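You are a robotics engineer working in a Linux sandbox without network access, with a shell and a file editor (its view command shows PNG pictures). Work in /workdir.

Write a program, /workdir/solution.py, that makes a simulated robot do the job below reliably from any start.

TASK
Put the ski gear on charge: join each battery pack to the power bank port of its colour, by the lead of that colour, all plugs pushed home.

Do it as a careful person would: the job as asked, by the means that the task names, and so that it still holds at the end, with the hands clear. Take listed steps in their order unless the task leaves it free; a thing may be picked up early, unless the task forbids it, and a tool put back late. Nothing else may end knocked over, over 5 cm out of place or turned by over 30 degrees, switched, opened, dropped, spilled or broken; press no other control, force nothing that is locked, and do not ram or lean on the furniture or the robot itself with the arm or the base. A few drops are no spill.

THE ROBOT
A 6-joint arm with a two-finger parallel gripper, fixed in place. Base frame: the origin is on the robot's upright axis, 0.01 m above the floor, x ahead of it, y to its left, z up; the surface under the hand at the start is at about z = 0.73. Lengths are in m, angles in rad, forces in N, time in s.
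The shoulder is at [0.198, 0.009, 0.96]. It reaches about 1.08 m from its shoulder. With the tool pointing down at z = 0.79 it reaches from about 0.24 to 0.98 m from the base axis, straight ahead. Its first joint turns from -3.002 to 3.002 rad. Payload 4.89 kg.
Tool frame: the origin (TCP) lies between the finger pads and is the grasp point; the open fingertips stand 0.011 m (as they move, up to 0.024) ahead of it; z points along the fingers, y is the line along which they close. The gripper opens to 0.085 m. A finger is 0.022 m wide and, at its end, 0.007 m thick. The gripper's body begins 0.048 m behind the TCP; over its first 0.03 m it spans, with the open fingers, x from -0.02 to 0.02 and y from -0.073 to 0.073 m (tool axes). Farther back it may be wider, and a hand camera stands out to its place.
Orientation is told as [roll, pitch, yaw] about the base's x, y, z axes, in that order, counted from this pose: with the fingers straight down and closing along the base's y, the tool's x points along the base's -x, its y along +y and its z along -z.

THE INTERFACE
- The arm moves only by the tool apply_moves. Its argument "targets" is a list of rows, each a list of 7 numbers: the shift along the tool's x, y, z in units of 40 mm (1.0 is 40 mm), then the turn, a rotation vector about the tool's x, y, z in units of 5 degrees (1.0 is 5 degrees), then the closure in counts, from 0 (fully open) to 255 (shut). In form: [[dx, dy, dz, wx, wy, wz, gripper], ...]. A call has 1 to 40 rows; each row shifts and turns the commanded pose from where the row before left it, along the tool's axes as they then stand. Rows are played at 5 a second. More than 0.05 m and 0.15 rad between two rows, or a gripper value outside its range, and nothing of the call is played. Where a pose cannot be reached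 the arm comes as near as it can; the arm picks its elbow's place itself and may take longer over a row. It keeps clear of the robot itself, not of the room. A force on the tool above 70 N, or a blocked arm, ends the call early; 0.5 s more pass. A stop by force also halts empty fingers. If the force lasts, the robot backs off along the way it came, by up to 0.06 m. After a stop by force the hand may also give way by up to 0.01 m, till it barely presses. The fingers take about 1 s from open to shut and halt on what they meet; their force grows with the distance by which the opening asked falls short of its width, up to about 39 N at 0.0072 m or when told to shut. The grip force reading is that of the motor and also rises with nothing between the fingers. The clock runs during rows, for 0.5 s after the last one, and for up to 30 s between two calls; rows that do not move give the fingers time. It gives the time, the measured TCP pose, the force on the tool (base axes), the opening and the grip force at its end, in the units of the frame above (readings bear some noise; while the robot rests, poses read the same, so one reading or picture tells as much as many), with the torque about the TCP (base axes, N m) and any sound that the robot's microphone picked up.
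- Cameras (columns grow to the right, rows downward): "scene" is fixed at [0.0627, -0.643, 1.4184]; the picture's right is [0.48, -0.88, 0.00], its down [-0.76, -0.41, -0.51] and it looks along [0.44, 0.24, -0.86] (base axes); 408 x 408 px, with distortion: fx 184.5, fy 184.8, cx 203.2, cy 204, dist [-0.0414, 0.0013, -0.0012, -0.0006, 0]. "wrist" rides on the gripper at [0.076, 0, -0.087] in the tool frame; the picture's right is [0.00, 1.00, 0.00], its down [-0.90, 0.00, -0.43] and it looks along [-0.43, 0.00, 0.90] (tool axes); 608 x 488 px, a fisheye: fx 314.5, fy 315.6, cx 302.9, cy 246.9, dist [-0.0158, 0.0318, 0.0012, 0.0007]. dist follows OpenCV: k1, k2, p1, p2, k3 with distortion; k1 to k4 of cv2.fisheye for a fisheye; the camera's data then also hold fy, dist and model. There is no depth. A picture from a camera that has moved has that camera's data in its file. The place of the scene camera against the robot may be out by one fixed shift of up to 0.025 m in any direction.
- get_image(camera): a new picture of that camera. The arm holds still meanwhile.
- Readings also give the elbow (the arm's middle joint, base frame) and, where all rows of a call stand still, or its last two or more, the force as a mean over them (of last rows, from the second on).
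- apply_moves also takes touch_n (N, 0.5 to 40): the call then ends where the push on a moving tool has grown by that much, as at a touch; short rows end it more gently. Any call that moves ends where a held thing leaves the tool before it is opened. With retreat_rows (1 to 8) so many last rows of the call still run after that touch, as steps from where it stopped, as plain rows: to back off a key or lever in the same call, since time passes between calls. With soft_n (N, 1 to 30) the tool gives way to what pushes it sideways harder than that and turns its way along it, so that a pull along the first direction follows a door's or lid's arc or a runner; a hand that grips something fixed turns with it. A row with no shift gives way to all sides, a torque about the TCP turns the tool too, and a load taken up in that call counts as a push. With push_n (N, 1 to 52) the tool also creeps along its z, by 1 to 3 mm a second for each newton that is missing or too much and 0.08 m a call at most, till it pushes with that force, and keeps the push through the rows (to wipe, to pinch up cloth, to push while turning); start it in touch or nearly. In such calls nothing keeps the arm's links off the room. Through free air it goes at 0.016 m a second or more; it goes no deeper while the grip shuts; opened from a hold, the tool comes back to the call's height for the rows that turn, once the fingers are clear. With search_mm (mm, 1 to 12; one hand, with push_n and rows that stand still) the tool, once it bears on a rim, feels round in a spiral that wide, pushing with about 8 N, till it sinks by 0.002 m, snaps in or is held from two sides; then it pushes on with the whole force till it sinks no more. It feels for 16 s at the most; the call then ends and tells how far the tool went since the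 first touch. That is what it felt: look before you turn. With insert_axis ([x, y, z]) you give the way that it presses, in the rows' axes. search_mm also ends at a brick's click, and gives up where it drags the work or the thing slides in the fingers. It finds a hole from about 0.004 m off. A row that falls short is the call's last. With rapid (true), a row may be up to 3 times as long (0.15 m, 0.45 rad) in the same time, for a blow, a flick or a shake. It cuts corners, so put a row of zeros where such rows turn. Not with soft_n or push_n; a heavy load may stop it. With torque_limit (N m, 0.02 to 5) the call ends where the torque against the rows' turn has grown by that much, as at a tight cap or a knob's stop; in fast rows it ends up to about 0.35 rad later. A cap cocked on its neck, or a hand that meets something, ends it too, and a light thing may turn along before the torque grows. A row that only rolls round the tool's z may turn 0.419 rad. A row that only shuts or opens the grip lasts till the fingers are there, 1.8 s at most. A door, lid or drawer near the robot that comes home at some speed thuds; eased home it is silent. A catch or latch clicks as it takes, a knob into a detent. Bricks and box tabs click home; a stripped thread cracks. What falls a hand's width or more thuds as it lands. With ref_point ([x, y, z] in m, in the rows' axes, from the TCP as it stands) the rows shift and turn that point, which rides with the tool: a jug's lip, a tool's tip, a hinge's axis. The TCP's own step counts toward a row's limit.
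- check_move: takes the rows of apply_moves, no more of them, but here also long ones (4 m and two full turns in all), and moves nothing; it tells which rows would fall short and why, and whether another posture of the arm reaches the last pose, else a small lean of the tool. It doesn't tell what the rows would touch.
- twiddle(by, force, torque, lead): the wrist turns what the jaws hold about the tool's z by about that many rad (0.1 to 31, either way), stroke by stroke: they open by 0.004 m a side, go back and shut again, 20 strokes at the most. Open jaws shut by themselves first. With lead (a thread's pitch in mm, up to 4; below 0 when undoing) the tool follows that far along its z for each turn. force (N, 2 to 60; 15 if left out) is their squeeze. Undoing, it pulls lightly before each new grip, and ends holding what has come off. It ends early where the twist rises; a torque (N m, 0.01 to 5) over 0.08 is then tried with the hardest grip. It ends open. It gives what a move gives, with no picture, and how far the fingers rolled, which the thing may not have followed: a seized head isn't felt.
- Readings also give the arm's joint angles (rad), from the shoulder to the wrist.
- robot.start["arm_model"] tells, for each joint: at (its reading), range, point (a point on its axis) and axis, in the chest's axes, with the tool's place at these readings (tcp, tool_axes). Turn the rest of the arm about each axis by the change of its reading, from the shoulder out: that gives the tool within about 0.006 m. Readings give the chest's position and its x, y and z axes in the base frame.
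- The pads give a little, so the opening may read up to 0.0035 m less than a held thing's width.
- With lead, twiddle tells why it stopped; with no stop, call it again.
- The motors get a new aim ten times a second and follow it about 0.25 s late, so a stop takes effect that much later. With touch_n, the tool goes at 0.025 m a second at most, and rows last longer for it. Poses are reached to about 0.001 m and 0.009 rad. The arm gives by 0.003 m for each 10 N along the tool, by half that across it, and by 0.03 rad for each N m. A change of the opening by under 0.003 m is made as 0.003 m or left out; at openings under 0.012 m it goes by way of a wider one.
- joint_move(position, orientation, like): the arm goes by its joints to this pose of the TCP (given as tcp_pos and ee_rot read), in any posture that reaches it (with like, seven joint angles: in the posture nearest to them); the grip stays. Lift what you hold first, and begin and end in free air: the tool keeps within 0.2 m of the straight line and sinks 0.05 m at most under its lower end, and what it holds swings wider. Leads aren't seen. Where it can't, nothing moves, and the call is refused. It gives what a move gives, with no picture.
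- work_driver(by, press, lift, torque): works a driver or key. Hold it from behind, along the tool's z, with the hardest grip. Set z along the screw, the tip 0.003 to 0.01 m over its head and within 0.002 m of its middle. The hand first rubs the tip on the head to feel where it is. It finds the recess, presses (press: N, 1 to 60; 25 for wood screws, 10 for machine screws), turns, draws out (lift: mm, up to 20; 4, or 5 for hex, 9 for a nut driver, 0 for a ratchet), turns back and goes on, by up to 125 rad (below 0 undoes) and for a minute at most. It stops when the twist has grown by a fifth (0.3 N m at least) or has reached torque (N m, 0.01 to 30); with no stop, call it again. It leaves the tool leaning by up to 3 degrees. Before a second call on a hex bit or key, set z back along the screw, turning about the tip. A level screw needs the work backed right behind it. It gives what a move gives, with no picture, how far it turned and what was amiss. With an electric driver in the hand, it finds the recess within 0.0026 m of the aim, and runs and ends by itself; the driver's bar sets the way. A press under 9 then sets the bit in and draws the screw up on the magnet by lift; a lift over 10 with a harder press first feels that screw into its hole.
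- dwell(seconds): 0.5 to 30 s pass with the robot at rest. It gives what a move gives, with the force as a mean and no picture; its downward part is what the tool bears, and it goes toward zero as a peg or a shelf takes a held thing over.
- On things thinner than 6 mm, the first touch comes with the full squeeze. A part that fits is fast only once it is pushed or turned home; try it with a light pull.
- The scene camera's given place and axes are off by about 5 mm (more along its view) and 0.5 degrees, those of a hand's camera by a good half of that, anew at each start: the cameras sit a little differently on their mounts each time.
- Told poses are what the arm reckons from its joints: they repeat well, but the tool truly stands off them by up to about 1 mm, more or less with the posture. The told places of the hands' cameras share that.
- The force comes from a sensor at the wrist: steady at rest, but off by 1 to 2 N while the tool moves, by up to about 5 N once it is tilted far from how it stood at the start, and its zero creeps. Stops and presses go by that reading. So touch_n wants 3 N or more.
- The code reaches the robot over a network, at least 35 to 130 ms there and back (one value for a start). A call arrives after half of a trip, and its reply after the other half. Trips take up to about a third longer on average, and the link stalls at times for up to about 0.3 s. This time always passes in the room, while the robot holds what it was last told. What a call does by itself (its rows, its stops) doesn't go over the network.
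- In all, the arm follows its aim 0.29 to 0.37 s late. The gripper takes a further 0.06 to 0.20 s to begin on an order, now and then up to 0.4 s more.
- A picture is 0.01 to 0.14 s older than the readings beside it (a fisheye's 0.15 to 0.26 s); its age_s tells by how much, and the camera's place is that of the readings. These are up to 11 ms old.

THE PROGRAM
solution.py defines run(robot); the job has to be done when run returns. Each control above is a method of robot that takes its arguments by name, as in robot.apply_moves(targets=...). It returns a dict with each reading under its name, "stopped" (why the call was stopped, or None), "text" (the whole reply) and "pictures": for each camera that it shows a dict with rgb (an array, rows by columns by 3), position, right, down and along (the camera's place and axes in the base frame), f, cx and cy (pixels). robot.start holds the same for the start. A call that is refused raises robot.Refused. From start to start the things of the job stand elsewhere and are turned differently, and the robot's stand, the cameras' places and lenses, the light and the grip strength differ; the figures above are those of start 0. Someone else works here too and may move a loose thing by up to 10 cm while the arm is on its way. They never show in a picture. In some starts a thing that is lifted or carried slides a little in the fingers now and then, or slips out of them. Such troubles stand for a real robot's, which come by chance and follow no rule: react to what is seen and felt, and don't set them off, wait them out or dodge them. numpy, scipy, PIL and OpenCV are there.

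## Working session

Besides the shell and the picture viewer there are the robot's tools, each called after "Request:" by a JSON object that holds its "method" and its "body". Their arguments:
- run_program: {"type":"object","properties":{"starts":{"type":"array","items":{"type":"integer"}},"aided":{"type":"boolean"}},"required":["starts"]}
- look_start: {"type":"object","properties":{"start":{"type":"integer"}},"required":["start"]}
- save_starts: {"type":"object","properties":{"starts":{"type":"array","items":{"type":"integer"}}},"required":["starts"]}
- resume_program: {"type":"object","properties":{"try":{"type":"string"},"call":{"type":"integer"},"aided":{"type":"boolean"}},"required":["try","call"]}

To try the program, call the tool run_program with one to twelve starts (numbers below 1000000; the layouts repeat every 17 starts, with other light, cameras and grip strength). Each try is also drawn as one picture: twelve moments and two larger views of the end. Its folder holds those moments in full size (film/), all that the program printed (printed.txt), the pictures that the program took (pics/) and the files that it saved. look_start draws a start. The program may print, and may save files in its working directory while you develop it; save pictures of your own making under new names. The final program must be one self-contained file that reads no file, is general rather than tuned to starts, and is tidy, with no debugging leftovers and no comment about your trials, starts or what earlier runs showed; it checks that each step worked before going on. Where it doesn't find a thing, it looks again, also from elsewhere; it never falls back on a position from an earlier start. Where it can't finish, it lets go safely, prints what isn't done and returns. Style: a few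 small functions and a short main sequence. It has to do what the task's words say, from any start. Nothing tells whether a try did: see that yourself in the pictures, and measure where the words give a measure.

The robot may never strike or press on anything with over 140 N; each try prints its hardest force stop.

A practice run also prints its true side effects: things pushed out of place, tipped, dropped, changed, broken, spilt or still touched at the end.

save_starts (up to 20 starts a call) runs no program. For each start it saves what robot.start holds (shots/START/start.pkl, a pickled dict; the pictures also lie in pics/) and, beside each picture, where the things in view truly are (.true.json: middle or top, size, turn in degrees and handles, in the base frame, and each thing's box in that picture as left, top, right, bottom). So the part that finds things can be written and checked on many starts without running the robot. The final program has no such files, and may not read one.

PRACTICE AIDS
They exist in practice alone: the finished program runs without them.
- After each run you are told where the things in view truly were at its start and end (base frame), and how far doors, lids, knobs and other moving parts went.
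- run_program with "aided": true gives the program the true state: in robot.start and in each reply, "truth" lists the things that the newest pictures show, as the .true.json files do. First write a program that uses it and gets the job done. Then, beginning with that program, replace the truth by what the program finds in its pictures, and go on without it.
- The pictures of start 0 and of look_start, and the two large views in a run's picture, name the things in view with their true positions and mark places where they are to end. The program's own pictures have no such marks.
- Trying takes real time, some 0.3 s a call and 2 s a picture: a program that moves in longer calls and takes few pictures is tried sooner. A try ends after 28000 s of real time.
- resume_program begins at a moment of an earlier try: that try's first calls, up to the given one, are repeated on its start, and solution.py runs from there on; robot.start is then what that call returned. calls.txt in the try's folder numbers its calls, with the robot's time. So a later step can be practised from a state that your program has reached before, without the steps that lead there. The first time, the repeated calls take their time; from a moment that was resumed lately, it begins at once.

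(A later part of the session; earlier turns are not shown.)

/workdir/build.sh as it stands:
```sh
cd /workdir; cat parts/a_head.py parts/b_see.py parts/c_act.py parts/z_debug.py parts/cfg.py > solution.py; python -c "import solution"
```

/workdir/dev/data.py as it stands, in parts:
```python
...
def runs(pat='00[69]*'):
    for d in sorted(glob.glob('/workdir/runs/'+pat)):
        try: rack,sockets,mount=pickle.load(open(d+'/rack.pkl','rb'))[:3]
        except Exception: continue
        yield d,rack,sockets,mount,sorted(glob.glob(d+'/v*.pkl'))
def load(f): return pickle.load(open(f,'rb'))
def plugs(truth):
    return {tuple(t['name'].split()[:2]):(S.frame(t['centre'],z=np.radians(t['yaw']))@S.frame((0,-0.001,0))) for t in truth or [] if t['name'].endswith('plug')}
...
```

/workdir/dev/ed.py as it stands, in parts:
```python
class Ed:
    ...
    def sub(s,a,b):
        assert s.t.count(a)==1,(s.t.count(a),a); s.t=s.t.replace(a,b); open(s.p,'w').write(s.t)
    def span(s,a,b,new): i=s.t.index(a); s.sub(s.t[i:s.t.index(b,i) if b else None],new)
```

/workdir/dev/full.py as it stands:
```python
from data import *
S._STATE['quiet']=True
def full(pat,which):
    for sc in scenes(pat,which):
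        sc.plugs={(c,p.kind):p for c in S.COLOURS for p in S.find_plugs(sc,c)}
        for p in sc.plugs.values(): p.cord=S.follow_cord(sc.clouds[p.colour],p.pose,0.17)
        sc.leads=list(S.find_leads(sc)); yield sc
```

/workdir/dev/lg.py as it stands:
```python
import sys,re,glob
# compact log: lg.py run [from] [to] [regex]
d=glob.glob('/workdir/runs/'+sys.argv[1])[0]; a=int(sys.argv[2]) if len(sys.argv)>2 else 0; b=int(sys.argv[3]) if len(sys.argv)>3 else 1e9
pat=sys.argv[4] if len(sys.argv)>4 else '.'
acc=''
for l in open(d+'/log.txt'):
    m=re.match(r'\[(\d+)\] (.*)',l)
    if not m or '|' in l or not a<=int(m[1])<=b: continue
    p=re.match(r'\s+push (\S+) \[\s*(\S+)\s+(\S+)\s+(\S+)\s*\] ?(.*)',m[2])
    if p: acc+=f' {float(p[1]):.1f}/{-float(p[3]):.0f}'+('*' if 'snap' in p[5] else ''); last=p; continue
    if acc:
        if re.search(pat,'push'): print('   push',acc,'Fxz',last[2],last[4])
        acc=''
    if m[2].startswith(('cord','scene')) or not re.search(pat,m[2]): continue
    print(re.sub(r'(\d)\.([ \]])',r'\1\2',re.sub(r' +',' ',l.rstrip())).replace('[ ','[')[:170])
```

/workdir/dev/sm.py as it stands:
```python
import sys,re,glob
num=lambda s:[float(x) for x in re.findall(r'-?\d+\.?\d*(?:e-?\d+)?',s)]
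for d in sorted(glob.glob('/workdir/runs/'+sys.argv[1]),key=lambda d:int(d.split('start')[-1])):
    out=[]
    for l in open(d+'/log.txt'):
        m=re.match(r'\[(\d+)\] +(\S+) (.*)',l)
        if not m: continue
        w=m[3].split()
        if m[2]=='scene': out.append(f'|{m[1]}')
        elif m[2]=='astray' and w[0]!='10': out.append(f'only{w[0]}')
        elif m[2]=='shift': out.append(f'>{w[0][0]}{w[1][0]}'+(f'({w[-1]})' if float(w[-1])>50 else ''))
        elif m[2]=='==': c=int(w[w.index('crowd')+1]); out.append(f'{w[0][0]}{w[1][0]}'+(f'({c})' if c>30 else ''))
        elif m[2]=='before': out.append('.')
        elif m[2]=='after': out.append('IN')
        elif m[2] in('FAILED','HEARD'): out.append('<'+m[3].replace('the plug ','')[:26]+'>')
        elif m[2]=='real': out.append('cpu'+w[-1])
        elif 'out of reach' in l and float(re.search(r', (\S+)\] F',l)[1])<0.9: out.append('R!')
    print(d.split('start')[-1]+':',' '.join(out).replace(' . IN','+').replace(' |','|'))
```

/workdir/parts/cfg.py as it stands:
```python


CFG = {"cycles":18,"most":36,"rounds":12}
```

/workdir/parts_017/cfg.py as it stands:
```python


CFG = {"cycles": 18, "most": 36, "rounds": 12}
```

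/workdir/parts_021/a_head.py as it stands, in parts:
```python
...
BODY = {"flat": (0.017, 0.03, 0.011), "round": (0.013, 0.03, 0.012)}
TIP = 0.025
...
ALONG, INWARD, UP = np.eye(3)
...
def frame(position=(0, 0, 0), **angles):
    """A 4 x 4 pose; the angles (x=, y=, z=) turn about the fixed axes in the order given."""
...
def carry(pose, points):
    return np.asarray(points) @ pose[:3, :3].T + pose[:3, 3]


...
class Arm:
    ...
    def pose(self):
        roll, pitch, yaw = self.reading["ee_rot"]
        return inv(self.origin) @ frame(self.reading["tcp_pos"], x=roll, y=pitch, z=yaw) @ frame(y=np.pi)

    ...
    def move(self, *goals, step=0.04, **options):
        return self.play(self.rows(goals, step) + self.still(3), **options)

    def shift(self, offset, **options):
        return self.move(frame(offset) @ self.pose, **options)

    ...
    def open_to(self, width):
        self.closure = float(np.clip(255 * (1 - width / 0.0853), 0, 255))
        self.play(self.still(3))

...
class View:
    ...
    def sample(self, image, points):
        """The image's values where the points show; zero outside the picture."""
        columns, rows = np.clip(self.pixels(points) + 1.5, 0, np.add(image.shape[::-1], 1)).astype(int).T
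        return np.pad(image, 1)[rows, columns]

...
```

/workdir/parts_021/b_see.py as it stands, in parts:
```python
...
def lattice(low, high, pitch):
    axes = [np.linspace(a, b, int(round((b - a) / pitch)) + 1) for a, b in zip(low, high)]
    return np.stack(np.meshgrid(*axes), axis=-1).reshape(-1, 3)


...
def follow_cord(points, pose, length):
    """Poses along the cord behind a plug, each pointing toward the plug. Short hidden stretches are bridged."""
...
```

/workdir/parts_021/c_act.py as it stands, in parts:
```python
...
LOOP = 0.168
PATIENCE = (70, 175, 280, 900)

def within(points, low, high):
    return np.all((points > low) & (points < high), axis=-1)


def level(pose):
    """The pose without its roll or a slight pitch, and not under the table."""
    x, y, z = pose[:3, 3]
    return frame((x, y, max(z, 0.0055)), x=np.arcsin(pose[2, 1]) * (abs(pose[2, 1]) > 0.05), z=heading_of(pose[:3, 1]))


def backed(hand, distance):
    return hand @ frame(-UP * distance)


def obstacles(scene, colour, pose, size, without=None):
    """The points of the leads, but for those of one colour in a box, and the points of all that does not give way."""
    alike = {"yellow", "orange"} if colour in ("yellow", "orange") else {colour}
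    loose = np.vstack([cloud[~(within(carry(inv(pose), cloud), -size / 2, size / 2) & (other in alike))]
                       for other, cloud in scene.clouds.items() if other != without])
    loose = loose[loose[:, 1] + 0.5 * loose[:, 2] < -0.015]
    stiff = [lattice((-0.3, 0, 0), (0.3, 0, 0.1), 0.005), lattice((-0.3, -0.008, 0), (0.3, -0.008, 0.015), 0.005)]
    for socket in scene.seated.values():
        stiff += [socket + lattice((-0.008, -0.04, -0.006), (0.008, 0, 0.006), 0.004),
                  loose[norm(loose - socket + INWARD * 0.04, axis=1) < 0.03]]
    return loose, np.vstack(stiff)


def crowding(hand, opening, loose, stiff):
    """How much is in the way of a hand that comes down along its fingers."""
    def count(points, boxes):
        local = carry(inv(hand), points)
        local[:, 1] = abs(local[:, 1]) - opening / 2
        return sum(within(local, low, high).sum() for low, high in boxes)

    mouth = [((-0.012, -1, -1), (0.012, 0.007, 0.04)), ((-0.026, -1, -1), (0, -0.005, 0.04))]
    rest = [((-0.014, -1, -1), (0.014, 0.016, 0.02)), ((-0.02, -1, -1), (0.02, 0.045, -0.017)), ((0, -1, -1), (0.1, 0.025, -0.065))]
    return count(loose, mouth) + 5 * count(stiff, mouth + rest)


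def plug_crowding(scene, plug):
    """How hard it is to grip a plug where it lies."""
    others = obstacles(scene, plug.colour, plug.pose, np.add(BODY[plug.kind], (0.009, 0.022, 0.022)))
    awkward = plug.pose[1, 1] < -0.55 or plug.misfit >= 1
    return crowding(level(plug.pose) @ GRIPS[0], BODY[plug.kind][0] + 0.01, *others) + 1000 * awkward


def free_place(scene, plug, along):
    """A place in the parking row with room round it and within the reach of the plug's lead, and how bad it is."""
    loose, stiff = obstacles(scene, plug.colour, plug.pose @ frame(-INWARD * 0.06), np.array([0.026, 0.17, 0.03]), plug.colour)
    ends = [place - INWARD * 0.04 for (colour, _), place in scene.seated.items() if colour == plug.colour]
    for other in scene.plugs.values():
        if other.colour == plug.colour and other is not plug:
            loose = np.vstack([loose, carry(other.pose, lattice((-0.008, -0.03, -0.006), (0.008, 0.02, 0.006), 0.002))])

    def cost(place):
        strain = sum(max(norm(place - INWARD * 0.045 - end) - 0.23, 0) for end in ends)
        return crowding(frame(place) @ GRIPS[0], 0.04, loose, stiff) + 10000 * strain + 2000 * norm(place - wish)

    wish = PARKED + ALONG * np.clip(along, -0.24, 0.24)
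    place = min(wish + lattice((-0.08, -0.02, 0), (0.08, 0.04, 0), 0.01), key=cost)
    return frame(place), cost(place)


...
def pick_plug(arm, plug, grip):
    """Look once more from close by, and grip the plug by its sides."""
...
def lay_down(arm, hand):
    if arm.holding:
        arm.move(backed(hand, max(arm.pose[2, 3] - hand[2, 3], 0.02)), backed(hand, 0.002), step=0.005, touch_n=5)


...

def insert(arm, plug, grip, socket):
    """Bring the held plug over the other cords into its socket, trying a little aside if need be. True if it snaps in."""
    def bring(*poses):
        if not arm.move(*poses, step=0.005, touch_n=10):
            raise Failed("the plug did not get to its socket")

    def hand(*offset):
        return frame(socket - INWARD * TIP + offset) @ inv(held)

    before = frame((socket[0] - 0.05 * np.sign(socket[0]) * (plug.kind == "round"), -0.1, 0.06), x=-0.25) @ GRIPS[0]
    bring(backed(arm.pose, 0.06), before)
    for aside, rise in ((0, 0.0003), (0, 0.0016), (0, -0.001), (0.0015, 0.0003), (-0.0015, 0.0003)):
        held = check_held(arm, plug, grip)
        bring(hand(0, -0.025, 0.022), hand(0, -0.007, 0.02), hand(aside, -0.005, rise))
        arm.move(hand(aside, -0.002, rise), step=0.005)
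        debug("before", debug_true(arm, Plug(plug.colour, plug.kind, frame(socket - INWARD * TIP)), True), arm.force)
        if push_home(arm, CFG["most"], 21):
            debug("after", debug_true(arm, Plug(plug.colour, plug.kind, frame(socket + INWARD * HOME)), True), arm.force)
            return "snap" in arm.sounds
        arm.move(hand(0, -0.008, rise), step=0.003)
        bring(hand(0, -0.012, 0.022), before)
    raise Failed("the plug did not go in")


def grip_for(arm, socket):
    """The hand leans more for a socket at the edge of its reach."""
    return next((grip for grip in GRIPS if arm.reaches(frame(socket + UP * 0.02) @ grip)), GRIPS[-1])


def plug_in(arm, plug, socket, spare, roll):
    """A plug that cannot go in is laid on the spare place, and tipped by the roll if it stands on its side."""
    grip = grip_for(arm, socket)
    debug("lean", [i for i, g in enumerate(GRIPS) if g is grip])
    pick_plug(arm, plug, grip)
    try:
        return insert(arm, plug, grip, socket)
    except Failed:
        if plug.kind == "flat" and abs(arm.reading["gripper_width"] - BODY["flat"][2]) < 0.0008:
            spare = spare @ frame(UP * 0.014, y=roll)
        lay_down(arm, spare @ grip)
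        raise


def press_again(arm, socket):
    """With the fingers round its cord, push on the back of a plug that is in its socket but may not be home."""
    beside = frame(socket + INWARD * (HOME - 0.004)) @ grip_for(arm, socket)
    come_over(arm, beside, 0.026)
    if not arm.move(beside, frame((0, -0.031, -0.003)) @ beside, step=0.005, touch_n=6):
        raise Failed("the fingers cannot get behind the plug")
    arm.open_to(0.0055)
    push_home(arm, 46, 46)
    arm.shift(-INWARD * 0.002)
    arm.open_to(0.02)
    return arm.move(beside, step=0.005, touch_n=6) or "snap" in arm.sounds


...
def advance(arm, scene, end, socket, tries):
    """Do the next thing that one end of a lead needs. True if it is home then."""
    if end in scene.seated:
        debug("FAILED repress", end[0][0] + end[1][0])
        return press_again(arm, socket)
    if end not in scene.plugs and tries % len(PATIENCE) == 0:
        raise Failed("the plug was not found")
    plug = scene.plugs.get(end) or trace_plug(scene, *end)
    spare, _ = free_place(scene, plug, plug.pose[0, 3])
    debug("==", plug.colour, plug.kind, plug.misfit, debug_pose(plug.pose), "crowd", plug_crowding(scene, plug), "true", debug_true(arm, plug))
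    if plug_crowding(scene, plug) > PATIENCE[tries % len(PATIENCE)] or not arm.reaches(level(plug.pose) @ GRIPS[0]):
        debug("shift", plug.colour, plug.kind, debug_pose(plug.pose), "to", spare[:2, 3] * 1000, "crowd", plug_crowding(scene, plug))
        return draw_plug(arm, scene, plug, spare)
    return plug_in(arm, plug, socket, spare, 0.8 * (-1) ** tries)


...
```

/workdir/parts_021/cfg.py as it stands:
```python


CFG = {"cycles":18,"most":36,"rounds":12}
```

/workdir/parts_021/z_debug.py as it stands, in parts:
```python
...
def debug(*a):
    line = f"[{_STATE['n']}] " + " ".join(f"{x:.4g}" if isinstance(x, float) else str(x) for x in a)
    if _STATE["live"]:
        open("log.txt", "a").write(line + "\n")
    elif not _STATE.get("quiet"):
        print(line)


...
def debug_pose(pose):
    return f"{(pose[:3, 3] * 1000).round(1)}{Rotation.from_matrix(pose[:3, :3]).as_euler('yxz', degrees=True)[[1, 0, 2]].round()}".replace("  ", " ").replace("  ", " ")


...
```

View /workdir/dev/a.png

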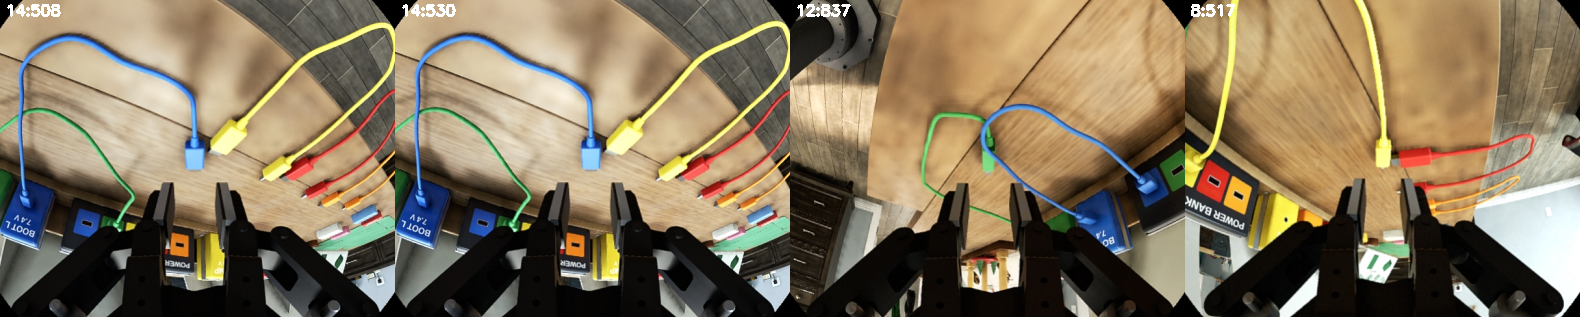

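```bash
cd /workdir/dev && cat > e.py <<'E'
from ed import Ed
c=Ed('parts/c_act.py')
c.sub('PATIENCE = (70, 175, 280, 900)','PATIENCE = (60, 120, 20, 120, 20, 400)')
c.span('    loose = np.vstack([cloud[~(within','    stiff = [lattice','''    metal = lattice((-0.004, 0.016, -0.002), (0.004, TIP, 0.002), 0.002)
    clouds = [*scene.clouds.items(), *[(plug.colour, carry(plug.pose, metal)) for plug in scene.plugs.values()]]
    loose = np.vstack([cloud[~(within(carry(inv(pose), cloud), -size / 2, size / 2) & (other in alike))]
                       for other, cloud in clouds if other != without])
    loose = loose[loose[:, 1] + 0.5 * loose[:, 2] < -0.015]
''')
c.sub('(0.009, 0.022, 0.022)','(0.009, 0.023, 0.022)')
c.sub('return count(loose, mouth) + 5','return count(loose, mouth) + 2 * count(loose[loose[:, 2] > 0.018], mouth) + 5')
c.sub('def insert(arm, plug, grip, socket):','def insert(arm, plug, grip, socket, spread):')
c.sub('socket[0] - 0.05 * np.sign(socket[0]) * (plug.kind == "round")','socket[0] + 0.05 * (plug.kind == "round")')
c.sub('bring(backed(arm.pose, 0.06), before)','bring(frame(ALONG * spread) @ backed(arm.pose, 0.06), before)')
c.span('def plug_in','def press_again','''def tip_over(arm, grip, place, side):
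    """Tilt a plug that is held on its side onto the table, and wipe it flat with the upper finger."""
    lay_down(arm, place @ frame(UP * 0.0075, y=0.8 * side) @ grip)
    debug("FAILED tipped", arm.force, arm.pose[:3, 3] * 1000)
    arm.open_to(0.0145)
    arm.shift(ALONG * 0.03 * side, step=0.002, touch_n=5)


def plug_in(arm, scene, plug, socket, spare, side):
    """True if the plug snaps in. If it cannot go in, it is laid on the spare place."""
    grip = grip_for(arm, socket)
    pick_plug(arm, plug, grip)
    if plug.kind == "flat" and abs(arm.reading["gripper_width"] - BODY["flat"][2]) < 0.0008:
        arm.move(backed(arm.pose, 0.03), step=0.005, touch_n=5)
        return tip_over(arm, grip, spare, side)
    # A narrow loop that is lifted by one end rolls the other end over, unless it is spread meanwhile.
    spread = 0.08 * (plug.kind == "round" and (plug.colour, "flat") in scene.plugs)
    try:
        return insert(arm, plug, grip, socket, spread)
    except Failed:
        lay_down(arm, spare @ grip)
        raise


''')
c.sub('plug_in(arm, plug, socket, spare, 0.8 * (-1) ** tries)','plug_in(arm, scene, plug, socket, spare, (-1) ** tries)')
c.sub('free_place(scene, plug, plug.pose[0, 3])','free_place(scene, plug)')
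c.sub('spare, _ = free','spare = free')
c.sub('def free_place(scene, plug, along):','def free_place(scene, plug):')
c.sub(", and how bad it is.\"\"\"\n    loose, stiff",".\"\"\"\n    loose, stiff")
c.sub('np.clip(along, -0.24, 0.24)','np.clip(plug.pose[0, 3] + 0.04, -0.24, 0.22)')
c.sub('''    place = min(wish + lattice((-0.08, -0.02, 0), (0.08, 0.04, 0), 0.01), key=cost)
    return frame(place), cost(place)''','''    return frame(min(wish + lattice((-0.1, -0.02, 0), (0.06, 0.04, 0), 0.01), key=cost))''')
E
python3 e.py; printf '\n\nCFG = {"cycles":4,"most":36,"rounds":0}\n' > ../parts/cfg.py; sh ../build.sh; cat > t.py <<'E'
from full import *
import re
for d,*_ in runs('021*'):
    out=[]
    W={int(m[1]):(m[2],m[3],int(m[4])) for m in re.finditer(r'\[(\d+)\] == (\w+) (\w+) .*crowd (\d+)',open(d+'/log.txt').read()) if int(m[4])>25}
    for sc in full(d.split('/')[-1],list(W)):
        c,k,old=W[int(sc.name.split(':')[1])]
        out.append(f'{c[0]}{k[0]}{old}>{S.plug_crowding(sc,sc.plugs[c,k])}')
    print(d[-2:],*out)
E
python3 t.py
```

```text
t1 yr39>39 or30>90
12 gf64>89 yr83>151 of39>117 or60>180 gf151>235 gf126>322 br90>90
14 gf173>243 bf98>114 bf42>113 bf53>142 bf61>139 yf85>139 yr61>121
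16 gf89>147 gf205>348 gf42>42 bf29>48 rr117>155 or31>93
t2 bf101>127 bf94>122 of30>90 or73>219
t7 yr55>101 gf265>567 gf46>50
t8 bf32>32 yr59>128
t9 or68>204
```

Request:
{"method": "resume_program", "body": {"try": "021_start7", "call": 364, "aided": true}}

```text
start 7: the program ran to its end; ended at 803 s after 26 calls; force stops 0; side effects: none; picture: runs/022_start7/film.png
truly, at the start (base frame, m): red charging lead middle [0.627, -0.427, 0.744]; red flat plug middle [0.602, -0.526, 0.747], turned 152.0 degrees; red round plug middle [0.562, -0.504, 0.748], turned 151.0 degrees; orange charging lead middle [0.694, -0.46, 0.744]; orange flat plug middle [0.715, -0.559, 0.747], turned -180.0 degrees; orange round plug middle [0.669, -0.559, 0.748], turned -180.0 degrees; yellow charging lead middle [0.507, -0.429, 0.744]; yellow flat plug middle [0.513, -0.53, 0.747], turned 170.0 degrees; yellow round plug middle [0.467, -0.522, 0.748], turned 170.0 degrees; blue charging lead middle [0.347, -0.424, 0.744]; blue flat plug middle [0.381, -0.52, 0.747], turned -173.0 degrees; blue round plug middle [0.336, -0.525, 0.748], turned -173.0 degrees; green charging lead middle [0.221, -0.447, 0.744]; green flat plug middle [0.257, -0.542, 0.747], turned -172.0 degrees; green round plug middle [0.212, -0.548, 0.748], turned -172.0 degrees; carousel post middle [0.032, -0.677, 0.821], turned -177.0 degrees
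truly, at the end (base frame, m): red charging lead middle [0.592, -0.334, 0.736]; red flat plug middle [0.55, -0.425, 0.747], turned -3.0 degrees; red round plug middle [0.619, -0.435, 0.748], turned 2.0 degrees; orange charging lead middle [0.702, -0.329, 0.739]; orange flat plug middle [0.675, -0.429, 0.747], turned 4.0 degrees; orange round plug middle [0.736, -0.425, 0.748], turned 1.0 degrees; yellow charging lead middle [0.492, -0.343, 0.74]; yellow flat plug middle [0.475, -0.447, 0.747], turned 5.0 degrees; yellow round plug middle [0.525, -0.435, 0.748], turned 1.0 degrees; blue charging lead middle [0.391, -0.351, 0.742]; blue flat plug middle [0.408, -0.451, 0.749], turned 178.0 degrees; blue round plug middle [0.379, -0.448, 0.748], turned -172.0 degrees; green charging lead middle [0.227, -0.487, 0.762]; green flat plug middle [0.334, -0.501, 0.75], turned -125.0 degrees; green round plug middle [0.227, -0.614, 0.787], turned -177.0 degrees; carousel post middle [0.032, -0.677, 0.821], turned -177.0 degrees
Not done: no lead is plugged in, since not all sockets were found.
```

```bash
cd /workdir/dev && grep -n "def tip_over\|0.018\], mouth" ../parts/c_act.py && cat > e.py <<'E'
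from ed import Ed
c=Ed('parts/c_act.py')
c.sub('''    return count(loose, mouth) + 2 * count(loose[loose[:, 2] > 0.018], mouth) + 5 * count(stiff, mouth + rest)''',
'''    caught = count(loose[loose[:, 2] > 0.018], [((-0.026, -1, -1), (0.012, -0.003, 0.04))])
    return count(loose, mouth) + 3 * caught + 5 * count(stiff, mouth + rest)''')
open('/workdir/parts/z_debug.py','a').write('''

_survey_rack = survey_rack


def survey_rack(arm):
    if not CFG.get("rack"):
        return _survey_rack(arm)
    arm.origin, sockets, arm.mount = _pickle.load(open(f"/workdir/runs/{CFG['rack']}/rack.pkl", "rb"))
    return sockets
''')
E
python3 e.py; printf '\n\nCFG = {"cycles":5,"most":36,"rounds":0,"rack":"021_start7"}\n' > ../parts/cfg.py; sh ../build.sh; python3 t.py
```

```text
58:    return count(loose, mouth) + 2 * count(loose[loose[:, 2] > 0.018], mouth) + 5 * count(stiff, mouth + rest)
293:def tip_over(arm, grip, place, side):
t1 yr39>39 or30>93
12 gf64>88 yr83>150 of39>123 or60>186 gf151>220 gf126>267 br90>90
14 gf173>233 bf98>114 bf42>105 bf53>116 bf61>127 yf85>142 yr61>120
16 gf89>144 gf205>375 gf42>45 bf29>51 rr117>156 or31>97
t2 bf101>140 bf94>175 of30>90 or73>223
t7 yr55>101 gf265>613 gf46>49
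t8 bf32>44 yr59>128
t9 or68>200
```

```bash
cd /workdir/dev && cat > t.py <<'E'
from full import *
for pat,n,e in (('021*t2',749,('orange','round')),('021*t9',772,('orange','round')),('021*t12',721,('orange','flat')),('021*t12',765,('orange','round')),('021*t2',705,('orange','flat'))):
    sc=next(full(pat,[n])); p=sc.plugs[e]
    for c,cl in sc.clouds.items():
        q=S.carry(np.linalg.inv(S.level(p.pose)),cl); m=(cl[:,2]>.018)&(abs(q[:,0])<.012)&(abs(q[:,1]+.01)<.05)
        if m.sum(): print(sc.name,S.debug_pose(p.pose),c,m.sum(),(q[m].min(0)*1000).round(),(q[m].max(0)*1000).round())
    print('   cams x',[int(v.pose[0,3]*1000) for v in sc.views],'sees',[int(v.sample(v.unhidden,p.pose[None,:3,3])[0]) for v in sc.views])
E
python3 t.py
```

```text
021_start2:749 [-254.9 -169.2 4.5][ 2. -1. 91.] orange 58 [ -5. -17.  14.] [-1.  3. 18.]
021_start2:749 [-254.9 -169.2 4.5][ 2. -1. 91.] yellow 58 [ -5. -17.  14.] [-1.  3. 18.]
   cams x [-240, -201, -101, -4, 96, 176, 268] sees [1, 1, 1, 1, 1, 0, 0]
021_start9:772 [-254.4 -170.5 5.8][ 3. 0. 92.] orange 91 [ -6. -17.  14.] [ 1.  4. 21.]
021_start9:772 [-254.4 -170.5 5.8][ 3. 0. 92.] yellow 80 [ -6. -15.  14.] [ 1.  4. 21.]
   cams x [-253, -201, -101, -1, 98, 177, 268] sees [1, 1, 1, 1, 1, 0, 0]
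021_start12:721 [-212.8 -165.5 5.6][ 2. 2. -0.] orange 64 [  3. -18.  14.] [ 9.  8. 20.]
021_start12:721 [-212.8 -165.5 5.6][ 2. 2. -0.] yellow 9 [ 3. -2. 14.] [ 9.  8. 16.]
   cams x [-261, -198, -108, 2, 102, 180, 271] sees [0, 1, 1, 1, 1, 0, 0]
021_start12:765 [-251.2 -169.9 4.9][ 2. 1. 92.] orange 68 [ -6. -19.  14.] [-0.  3. 20.]
021_start12:765 [-251.2 -169.9 4.9][ 2. 1. 92.] yellow 35 [ -6. -15.  14.] [-0.  3. 18.]
   cams x [-209, -197, -107, 1, 100, 181, 272] sees [1, 1, 1, 1, 1, 0, 0]
021_start2:705 [-217.4 -168.5 5.6][2. 3. 1.] orange 52 [  1. -18.  14.] [ 9.  8. 20.]
021_start2:705 [-217.4 -168.5 5.6][2. 3. 1.] yellow 33 [  1. -12.  14.] [ 7.  6. 16.]
   cams x [-270, -201, -101, -3, 98, 176, 266] sees [1, 1, 1, 1, 1, 0, 0]
```

Request:
{"method": "resume_program", "body": {"try": "021_start7", "call": 364, "aided": true}}

```text
start 7: the program ran to its end; ended at 1091 s after 168 calls; force stops 0; side effects: none; picture: runs/023_start7/film.png
truly, at the start (base frame, m): red charging lead middle [0.627, -0.427, 0.744]; red flat plug middle [0.602, -0.526, 0.747], turned 152.0 degrees; red round plug middle [0.562, -0.504, 0.748], turned 151.0 degrees; orange charging lead middle [0.694, -0.46, 0.744]; orange flat plug middle [0.715, -0.559, 0.747], turned -180.0 degrees; orange round plug middle [0.669, -0.559, 0.748], turned -180.0 degrees; yellow charging lead middle [0.507, -0.429, 0.744]; yellow flat plug middle [0.513, -0.53, 0.747], turned 170.0 degrees; yellow round plug middle [0.467, -0.522, 0.748], turned 170.0 degrees; blue charging lead middle [0.347, -0.424, 0.744]; blue flat plug middle [0.381, -0.52, 0.747], turned -173.0 degrees; blue round plug middle [0.336, -0.525, 0.748], turned -173.0 degrees; green charging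 lead middle [0.221, -0.447, 0.744]; green flat plug middle [0.257, -0.542, 0.747], turned -172.0 degrees; green round plug middle [0.212, -0.548, 0.748], turned -172.0 degrees; carousel post middle [0.032, -0.677, 0.821], turned -177.0 degrees
truly, at the end (base frame, m): red charging lead middle [0.592, -0.334, 0.736]; red flat plug middle [0.55, -0.425, 0.747], turned -3.0 degrees; red round plug middle [0.619, -0.435, 0.748], turned 2.0 degrees; orange charging lead middle [0.702, -0.329, 0.739]; orange flat plug middle [0.675, -0.429, 0.747], turned 4.0 degrees; orange round plug middle [0.736, -0.425, 0.748], turned 1.0 degrees; yellow charging lead middle [0.492, -0.343, 0.74]; yellow flat plug middle [0.475, -0.447, 0.747], turned 5.0 degrees; yellow round plug middle [0.525, -0.435, 0.748], turned 1.0 degrees; blue charging lead middle [0.391, -0.351, 0.742]; blue flat plug middle [0.408, -0.451, 0.749], turned 178.0 degrees; blue round plug middle [0.379, -0.448, 0.748], turned -172.0 degrees; green charging lead middle [0.177, -0.494, 0.762]; green flat plug middle [0.252, -0.465, 0.75], turned -90.0 degrees; green round plug middle [0.227, -0.614, 0.787], turned -176.0 degrees; shortbread middle [0.86, -0.512, 0.752], turned -90.0 degrees
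Not done: these plugs are not home: green flat, blue round, blue flat, yellow flat, yellow round
```

```bash
cd /workdir/dev && python3 sm.py '023*'; python3 lg.py '023*' 0 200 '==|grip|FAILED'; sed -n '/^\[22\] grip/,/^\[30\]/p' ../runs/023_start7/log.txt | cut -c1-190; python3 top.py 3 0.75 '023*:0,1,2,3,4,5'
```

```text
7: |15 <repress gr>|56 gf <tipped [-0.85 -0.95  3.1 ]> R!|84 gf <tipped [-1.27 -1.23  3.1 ]>|112 gf R! <tipped [-1.03 -0.54  1.7 ]> R!|140 gf <tipped [-0.89 -1.65  3.3 ]>|168 cpu30.91
[15] FAILED repress gr
[56] == green flat 0.07652 [130.1 -121.7 8.5][-1 -1 36] crowd 0 true [0.9 -0.8 -0.9][1 1 18]
[64] grip 0.0112 flat
[66] FAILED tipped [-0.85 -0.95 3.1 ] [185.26 -175.02 29.4 ]
[84] == green flat 0.04732 [170.8 -166.6 9.5][-2 18 49] crowd 0 true [0.1 -1.2 0.3][2 -18 0]
[92] grip 0.0112 flat
[94] FAILED tipped [-1.27 -1.23 3.1 ] [195.14 -175.67 29.1 ]
[112] == green flat 0.07701 [180.8 -165.1 8.8][-0 -0 32] crowd 1 true [1.5 -0.2 -1.1][1 0 37]
[120] grip 0.0109 flat
[122] FAILED tipped [-1.03 -0.54 1.7 ] [232.65 -185.38 49.3 ]
[140] == green flat 0.06599 [187.2 -202 8.3][-1 1 71] crowd 23 true [0.8 -0.8 -0.6][0 -1 13]
[148] grip 0.0109 flat
[150] FAILED tipped [-0.89 -1.65 3.3 ] [203.88 -175.06 28.8 ]
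```

View /workdir/dev/a.png

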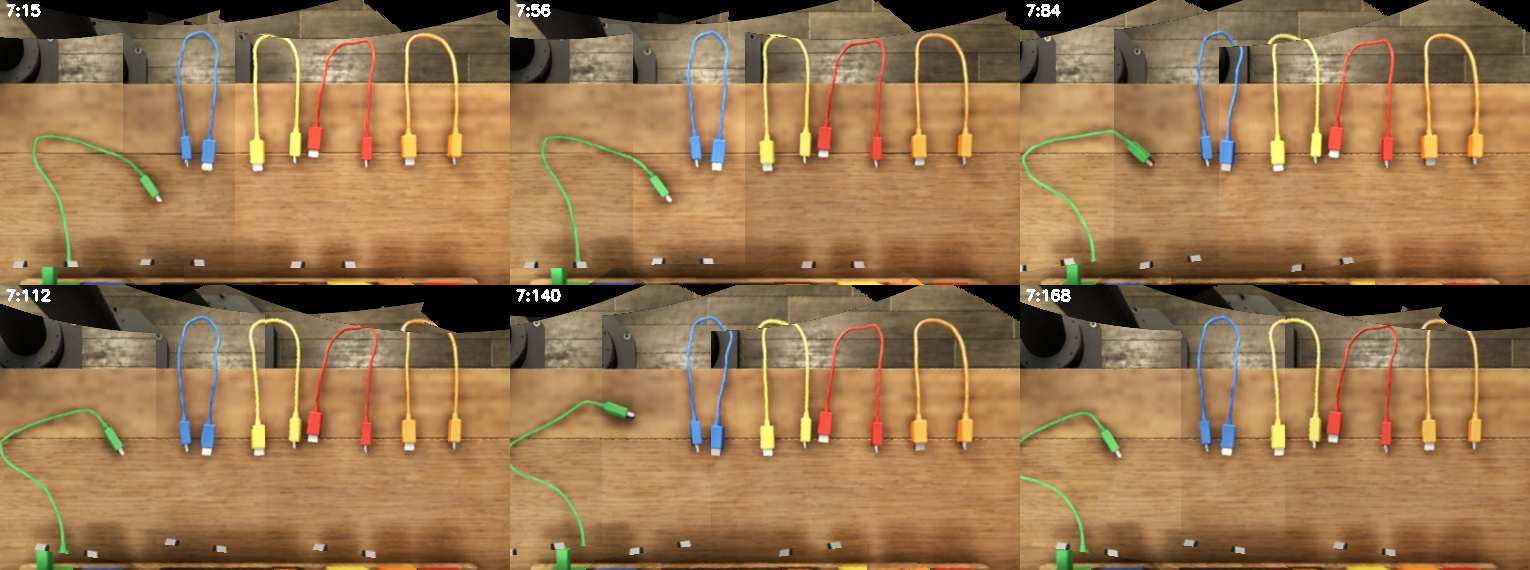

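```bash
cd /workdir/dev && cat > e.py <<'E'
from ed import Ed
c=Ed('parts/c_act.py')
c.sub('(0.009, 0.023, 0.022)','(0.009, 0.023, 0.036)')
c.span('def tip_over','def press_again','''def plug_in(arm, scene, plug, socket, spare):
    """True if the plug snaps in. If it cannot go in, it is laid on the spare place.

    A loop that tilts rolls the loose plug onto its side. Spreading the loop prevents that, and stretching it undoes it.
    """
    grip = grip_for(arm, socket)
    pick_plug(arm, plug, grip)
    pack = scene.seated.get((plug.colour, "round"))
    if pack is not None and arm.reading["gripper_width"] < BODY["flat"][2] + 0.001:
        debug("FAILED on side")
        arm.move(backed(arm.pose, 0.04), step=0.005, touch_n=5)
        side = np.sign(pack[0])
        return lay_down(arm, frame((pack[0] - 0.27 * side, -0.095, 0.009), z=1.4 * side) @ grip)
    try:
        return insert(arm, plug, grip, socket, 0.08 * (plug.kind == "round" and (plug.colour, "flat") in scene.plugs))
    except Failed:
        lay_down(arm, spare @ grip)
        raise


''')
c.sub('spare, (-1) ** tries)','spare)')
E
python3 e.py; printf '\n\nCFG = {"cycles":4,"most":36,"rounds":0,"rack":"021_start7"}\n' > ../parts/cfg.py; sh ../build.sh; cat > t.py <<'E'
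from full import *
for pat,n in (('021*t7',364),('021*t12',322),('021*t16',335),('021*t1',378)):
    sc=next(full(pat,[n])); p=sc.plugs['green','flat']
    print(sc.name,p.roll,S.debug_pose(p.pose),*[tuple((q[:3,3]*1000).round().astype(int).tolist()) for q in S.follow_cord(sc.clouds['green'],p.pose,.26)[::5]])
E
python3 t.py
```

```text
021_start7:364 1.5707963267948966 [ 130.3 -121.7 8.3][-2. -2. 35.] (143, -141, 9) (163, -157, 9) (186, -166, 8) (209, -175, 6) (233, -184, 4) (257, -187, 4) (281, -183, 12) (284, -164, 28) (276, -140, 30) (261, -120, 33) (251, -97, 36)
021_start12:322 1.5707963267948966 [ 131. -152.7 7.8][-0. -1. 46.] (147, -169, 8) (169, -181, 9) (194, -183, 7) (219, -185, 5) (244, -188, 3) (269, -189, 4) (291, -181, 13) (292, -158, 24) (280, -137, 29) (264, -117, 32) (253, -95, 36)
021_start16:335 0.0 [ 122. -153.  7.1][ 4. 4. 65.] (143, -163, 6) (166, -172, 4) (190, -180, 4) (214, -188, 4) (237, -195, 4) (262, -195, 5) (283, -180, 4) (291, -157, 8) (280, -136, 17) (265, -117, 24) (253, -97, 32)
021_start1:378 0.0 [ 141.7 -122.6 7. ][ 4. 6. 54.] (160, -136, 5) (180, -151, 5) (201, -165, 4) (222, -179, 4) (243, -193, 3) (267, -196, 4) (286, -179, 7) (292, -157, 17) (281, -134, 19) (264, -116, 26) (253, -95, 33)
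```

Request:
{"method": "resume_program", "body": {"try": "021_start7", "call": 364, "aided": true}}

```text
start 7: the program ran to its end; ended at 1078 s after 171 calls; force stops 0; side effects: none; picture: runs/024_start7/film.png
truly, at the start (base frame, m): red charging lead middle [0.627, -0.427, 0.744]; red flat plug middle [0.602, -0.526, 0.747], turned 152.0 degrees; red round plug middle [0.562, -0.504, 0.748], turned 151.0 degrees; orange charging lead middle [0.694, -0.46, 0.744]; orange flat plug middle [0.715, -0.559, 0.747], turned -180.0 degrees; orange round plug middle [0.669, -0.559, 0.748], turned -180.0 degrees; yellow charging lead middle [0.507, -0.429, 0.744]; yellow flat plug middle [0.513, -0.53, 0.747], turned 170.0 degrees; yellow round plug middle [0.467, -0.522, 0.748], turned 170.0 degrees; blue charging lead middle [0.347, -0.424, 0.744]; blue flat plug middle [0.381, -0.52, 0.747], turned -173.0 degrees; blue round plug middle [0.336, -0.525, 0.748], turned -173.0 degrees; green charging lead middle [0.221, -0.447, 0.744]; green flat plug middle [0.257, -0.542, 0.747], turned -172.0 degrees; green round plug middle [0.212, -0.548, 0.748], turned -172.0 degrees; carousel post middle [0.032, -0.677, 0.821], turned -177.0 degrees
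truly, at the end (base frame, m): red charging lead middle [0.592, -0.334, 0.736]; red flat plug middle [0.55, -0.425, 0.747], turned -3.0 degrees; red round plug middle [0.619, -0.435, 0.748], turned 2.0 degrees; orange charging lead middle [0.702, -0.329, 0.739]; orange flat plug middle [0.675, -0.429, 0.747], turned 4.0 degrees; orange round plug middle [0.736, -0.425, 0.748], turned 1.0 degrees; yellow charging lead middle [0.492, -0.343, 0.74]; yellow flat plug middle [0.475, -0.447, 0.747], turned 5.0 degrees; yellow round plug middle [0.525, -0.435, 0.748], turned 1.0 degrees; blue charging lead middle [0.276, -0.484, 0.758]; blue flat plug middle [0.39, -0.466, 0.748], turned -107.0 degrees; blue round plug middle [0.292, -0.61, 0.787], turned -177.0 degrees; green charging lead middle [0.313, -0.525, 0.764]; green flat plug middle [0.408, -0.604, 0.786], turned -177.0 degrees; green round plug middle [0.227, -0.613, 0.787], turned -177.0 degrees; shortbread middle [0.86, -0.512, 0.752], turned -90.0 degrees
Not done: these plugs are not home: blue flat, yellow flat, yellow round, red flat
```

```bash
cd /workdir/dev && python3 sm.py '024*'; python3 lg.py '024*' 0 200 '==|grip|FAILED'; python3 top.py 4 0.58 '024*:1,2,3,4'
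```

```text
7: |15 <repress gr>|56 gf <on side>|83 gf+|127 br+|171 cpu24.22
[15] FAILED repress gr
[56] == green flat 0.07022 [130.2 -121.8 8.4][-1 -2 35] crowd 0 true [0.9 -0.7 -0.7][2 1 18]
[64] grip 0.0109 flat
[64] FAILED on side
[83] == green flat 0.07459 [30 -77.9 6.1][-4 2 70] crowd 0 true [0.3 -0.7 -0.4][1 -2 0]
[91] grip 0.0167 flat
[127] == blue round 0.05437 [82.6 -172.3 6 ][0 3 5] crowd 1 true [0.1 -0.3 -0.3][-0 -3 -0]
[135] grip 0.0127 round
```

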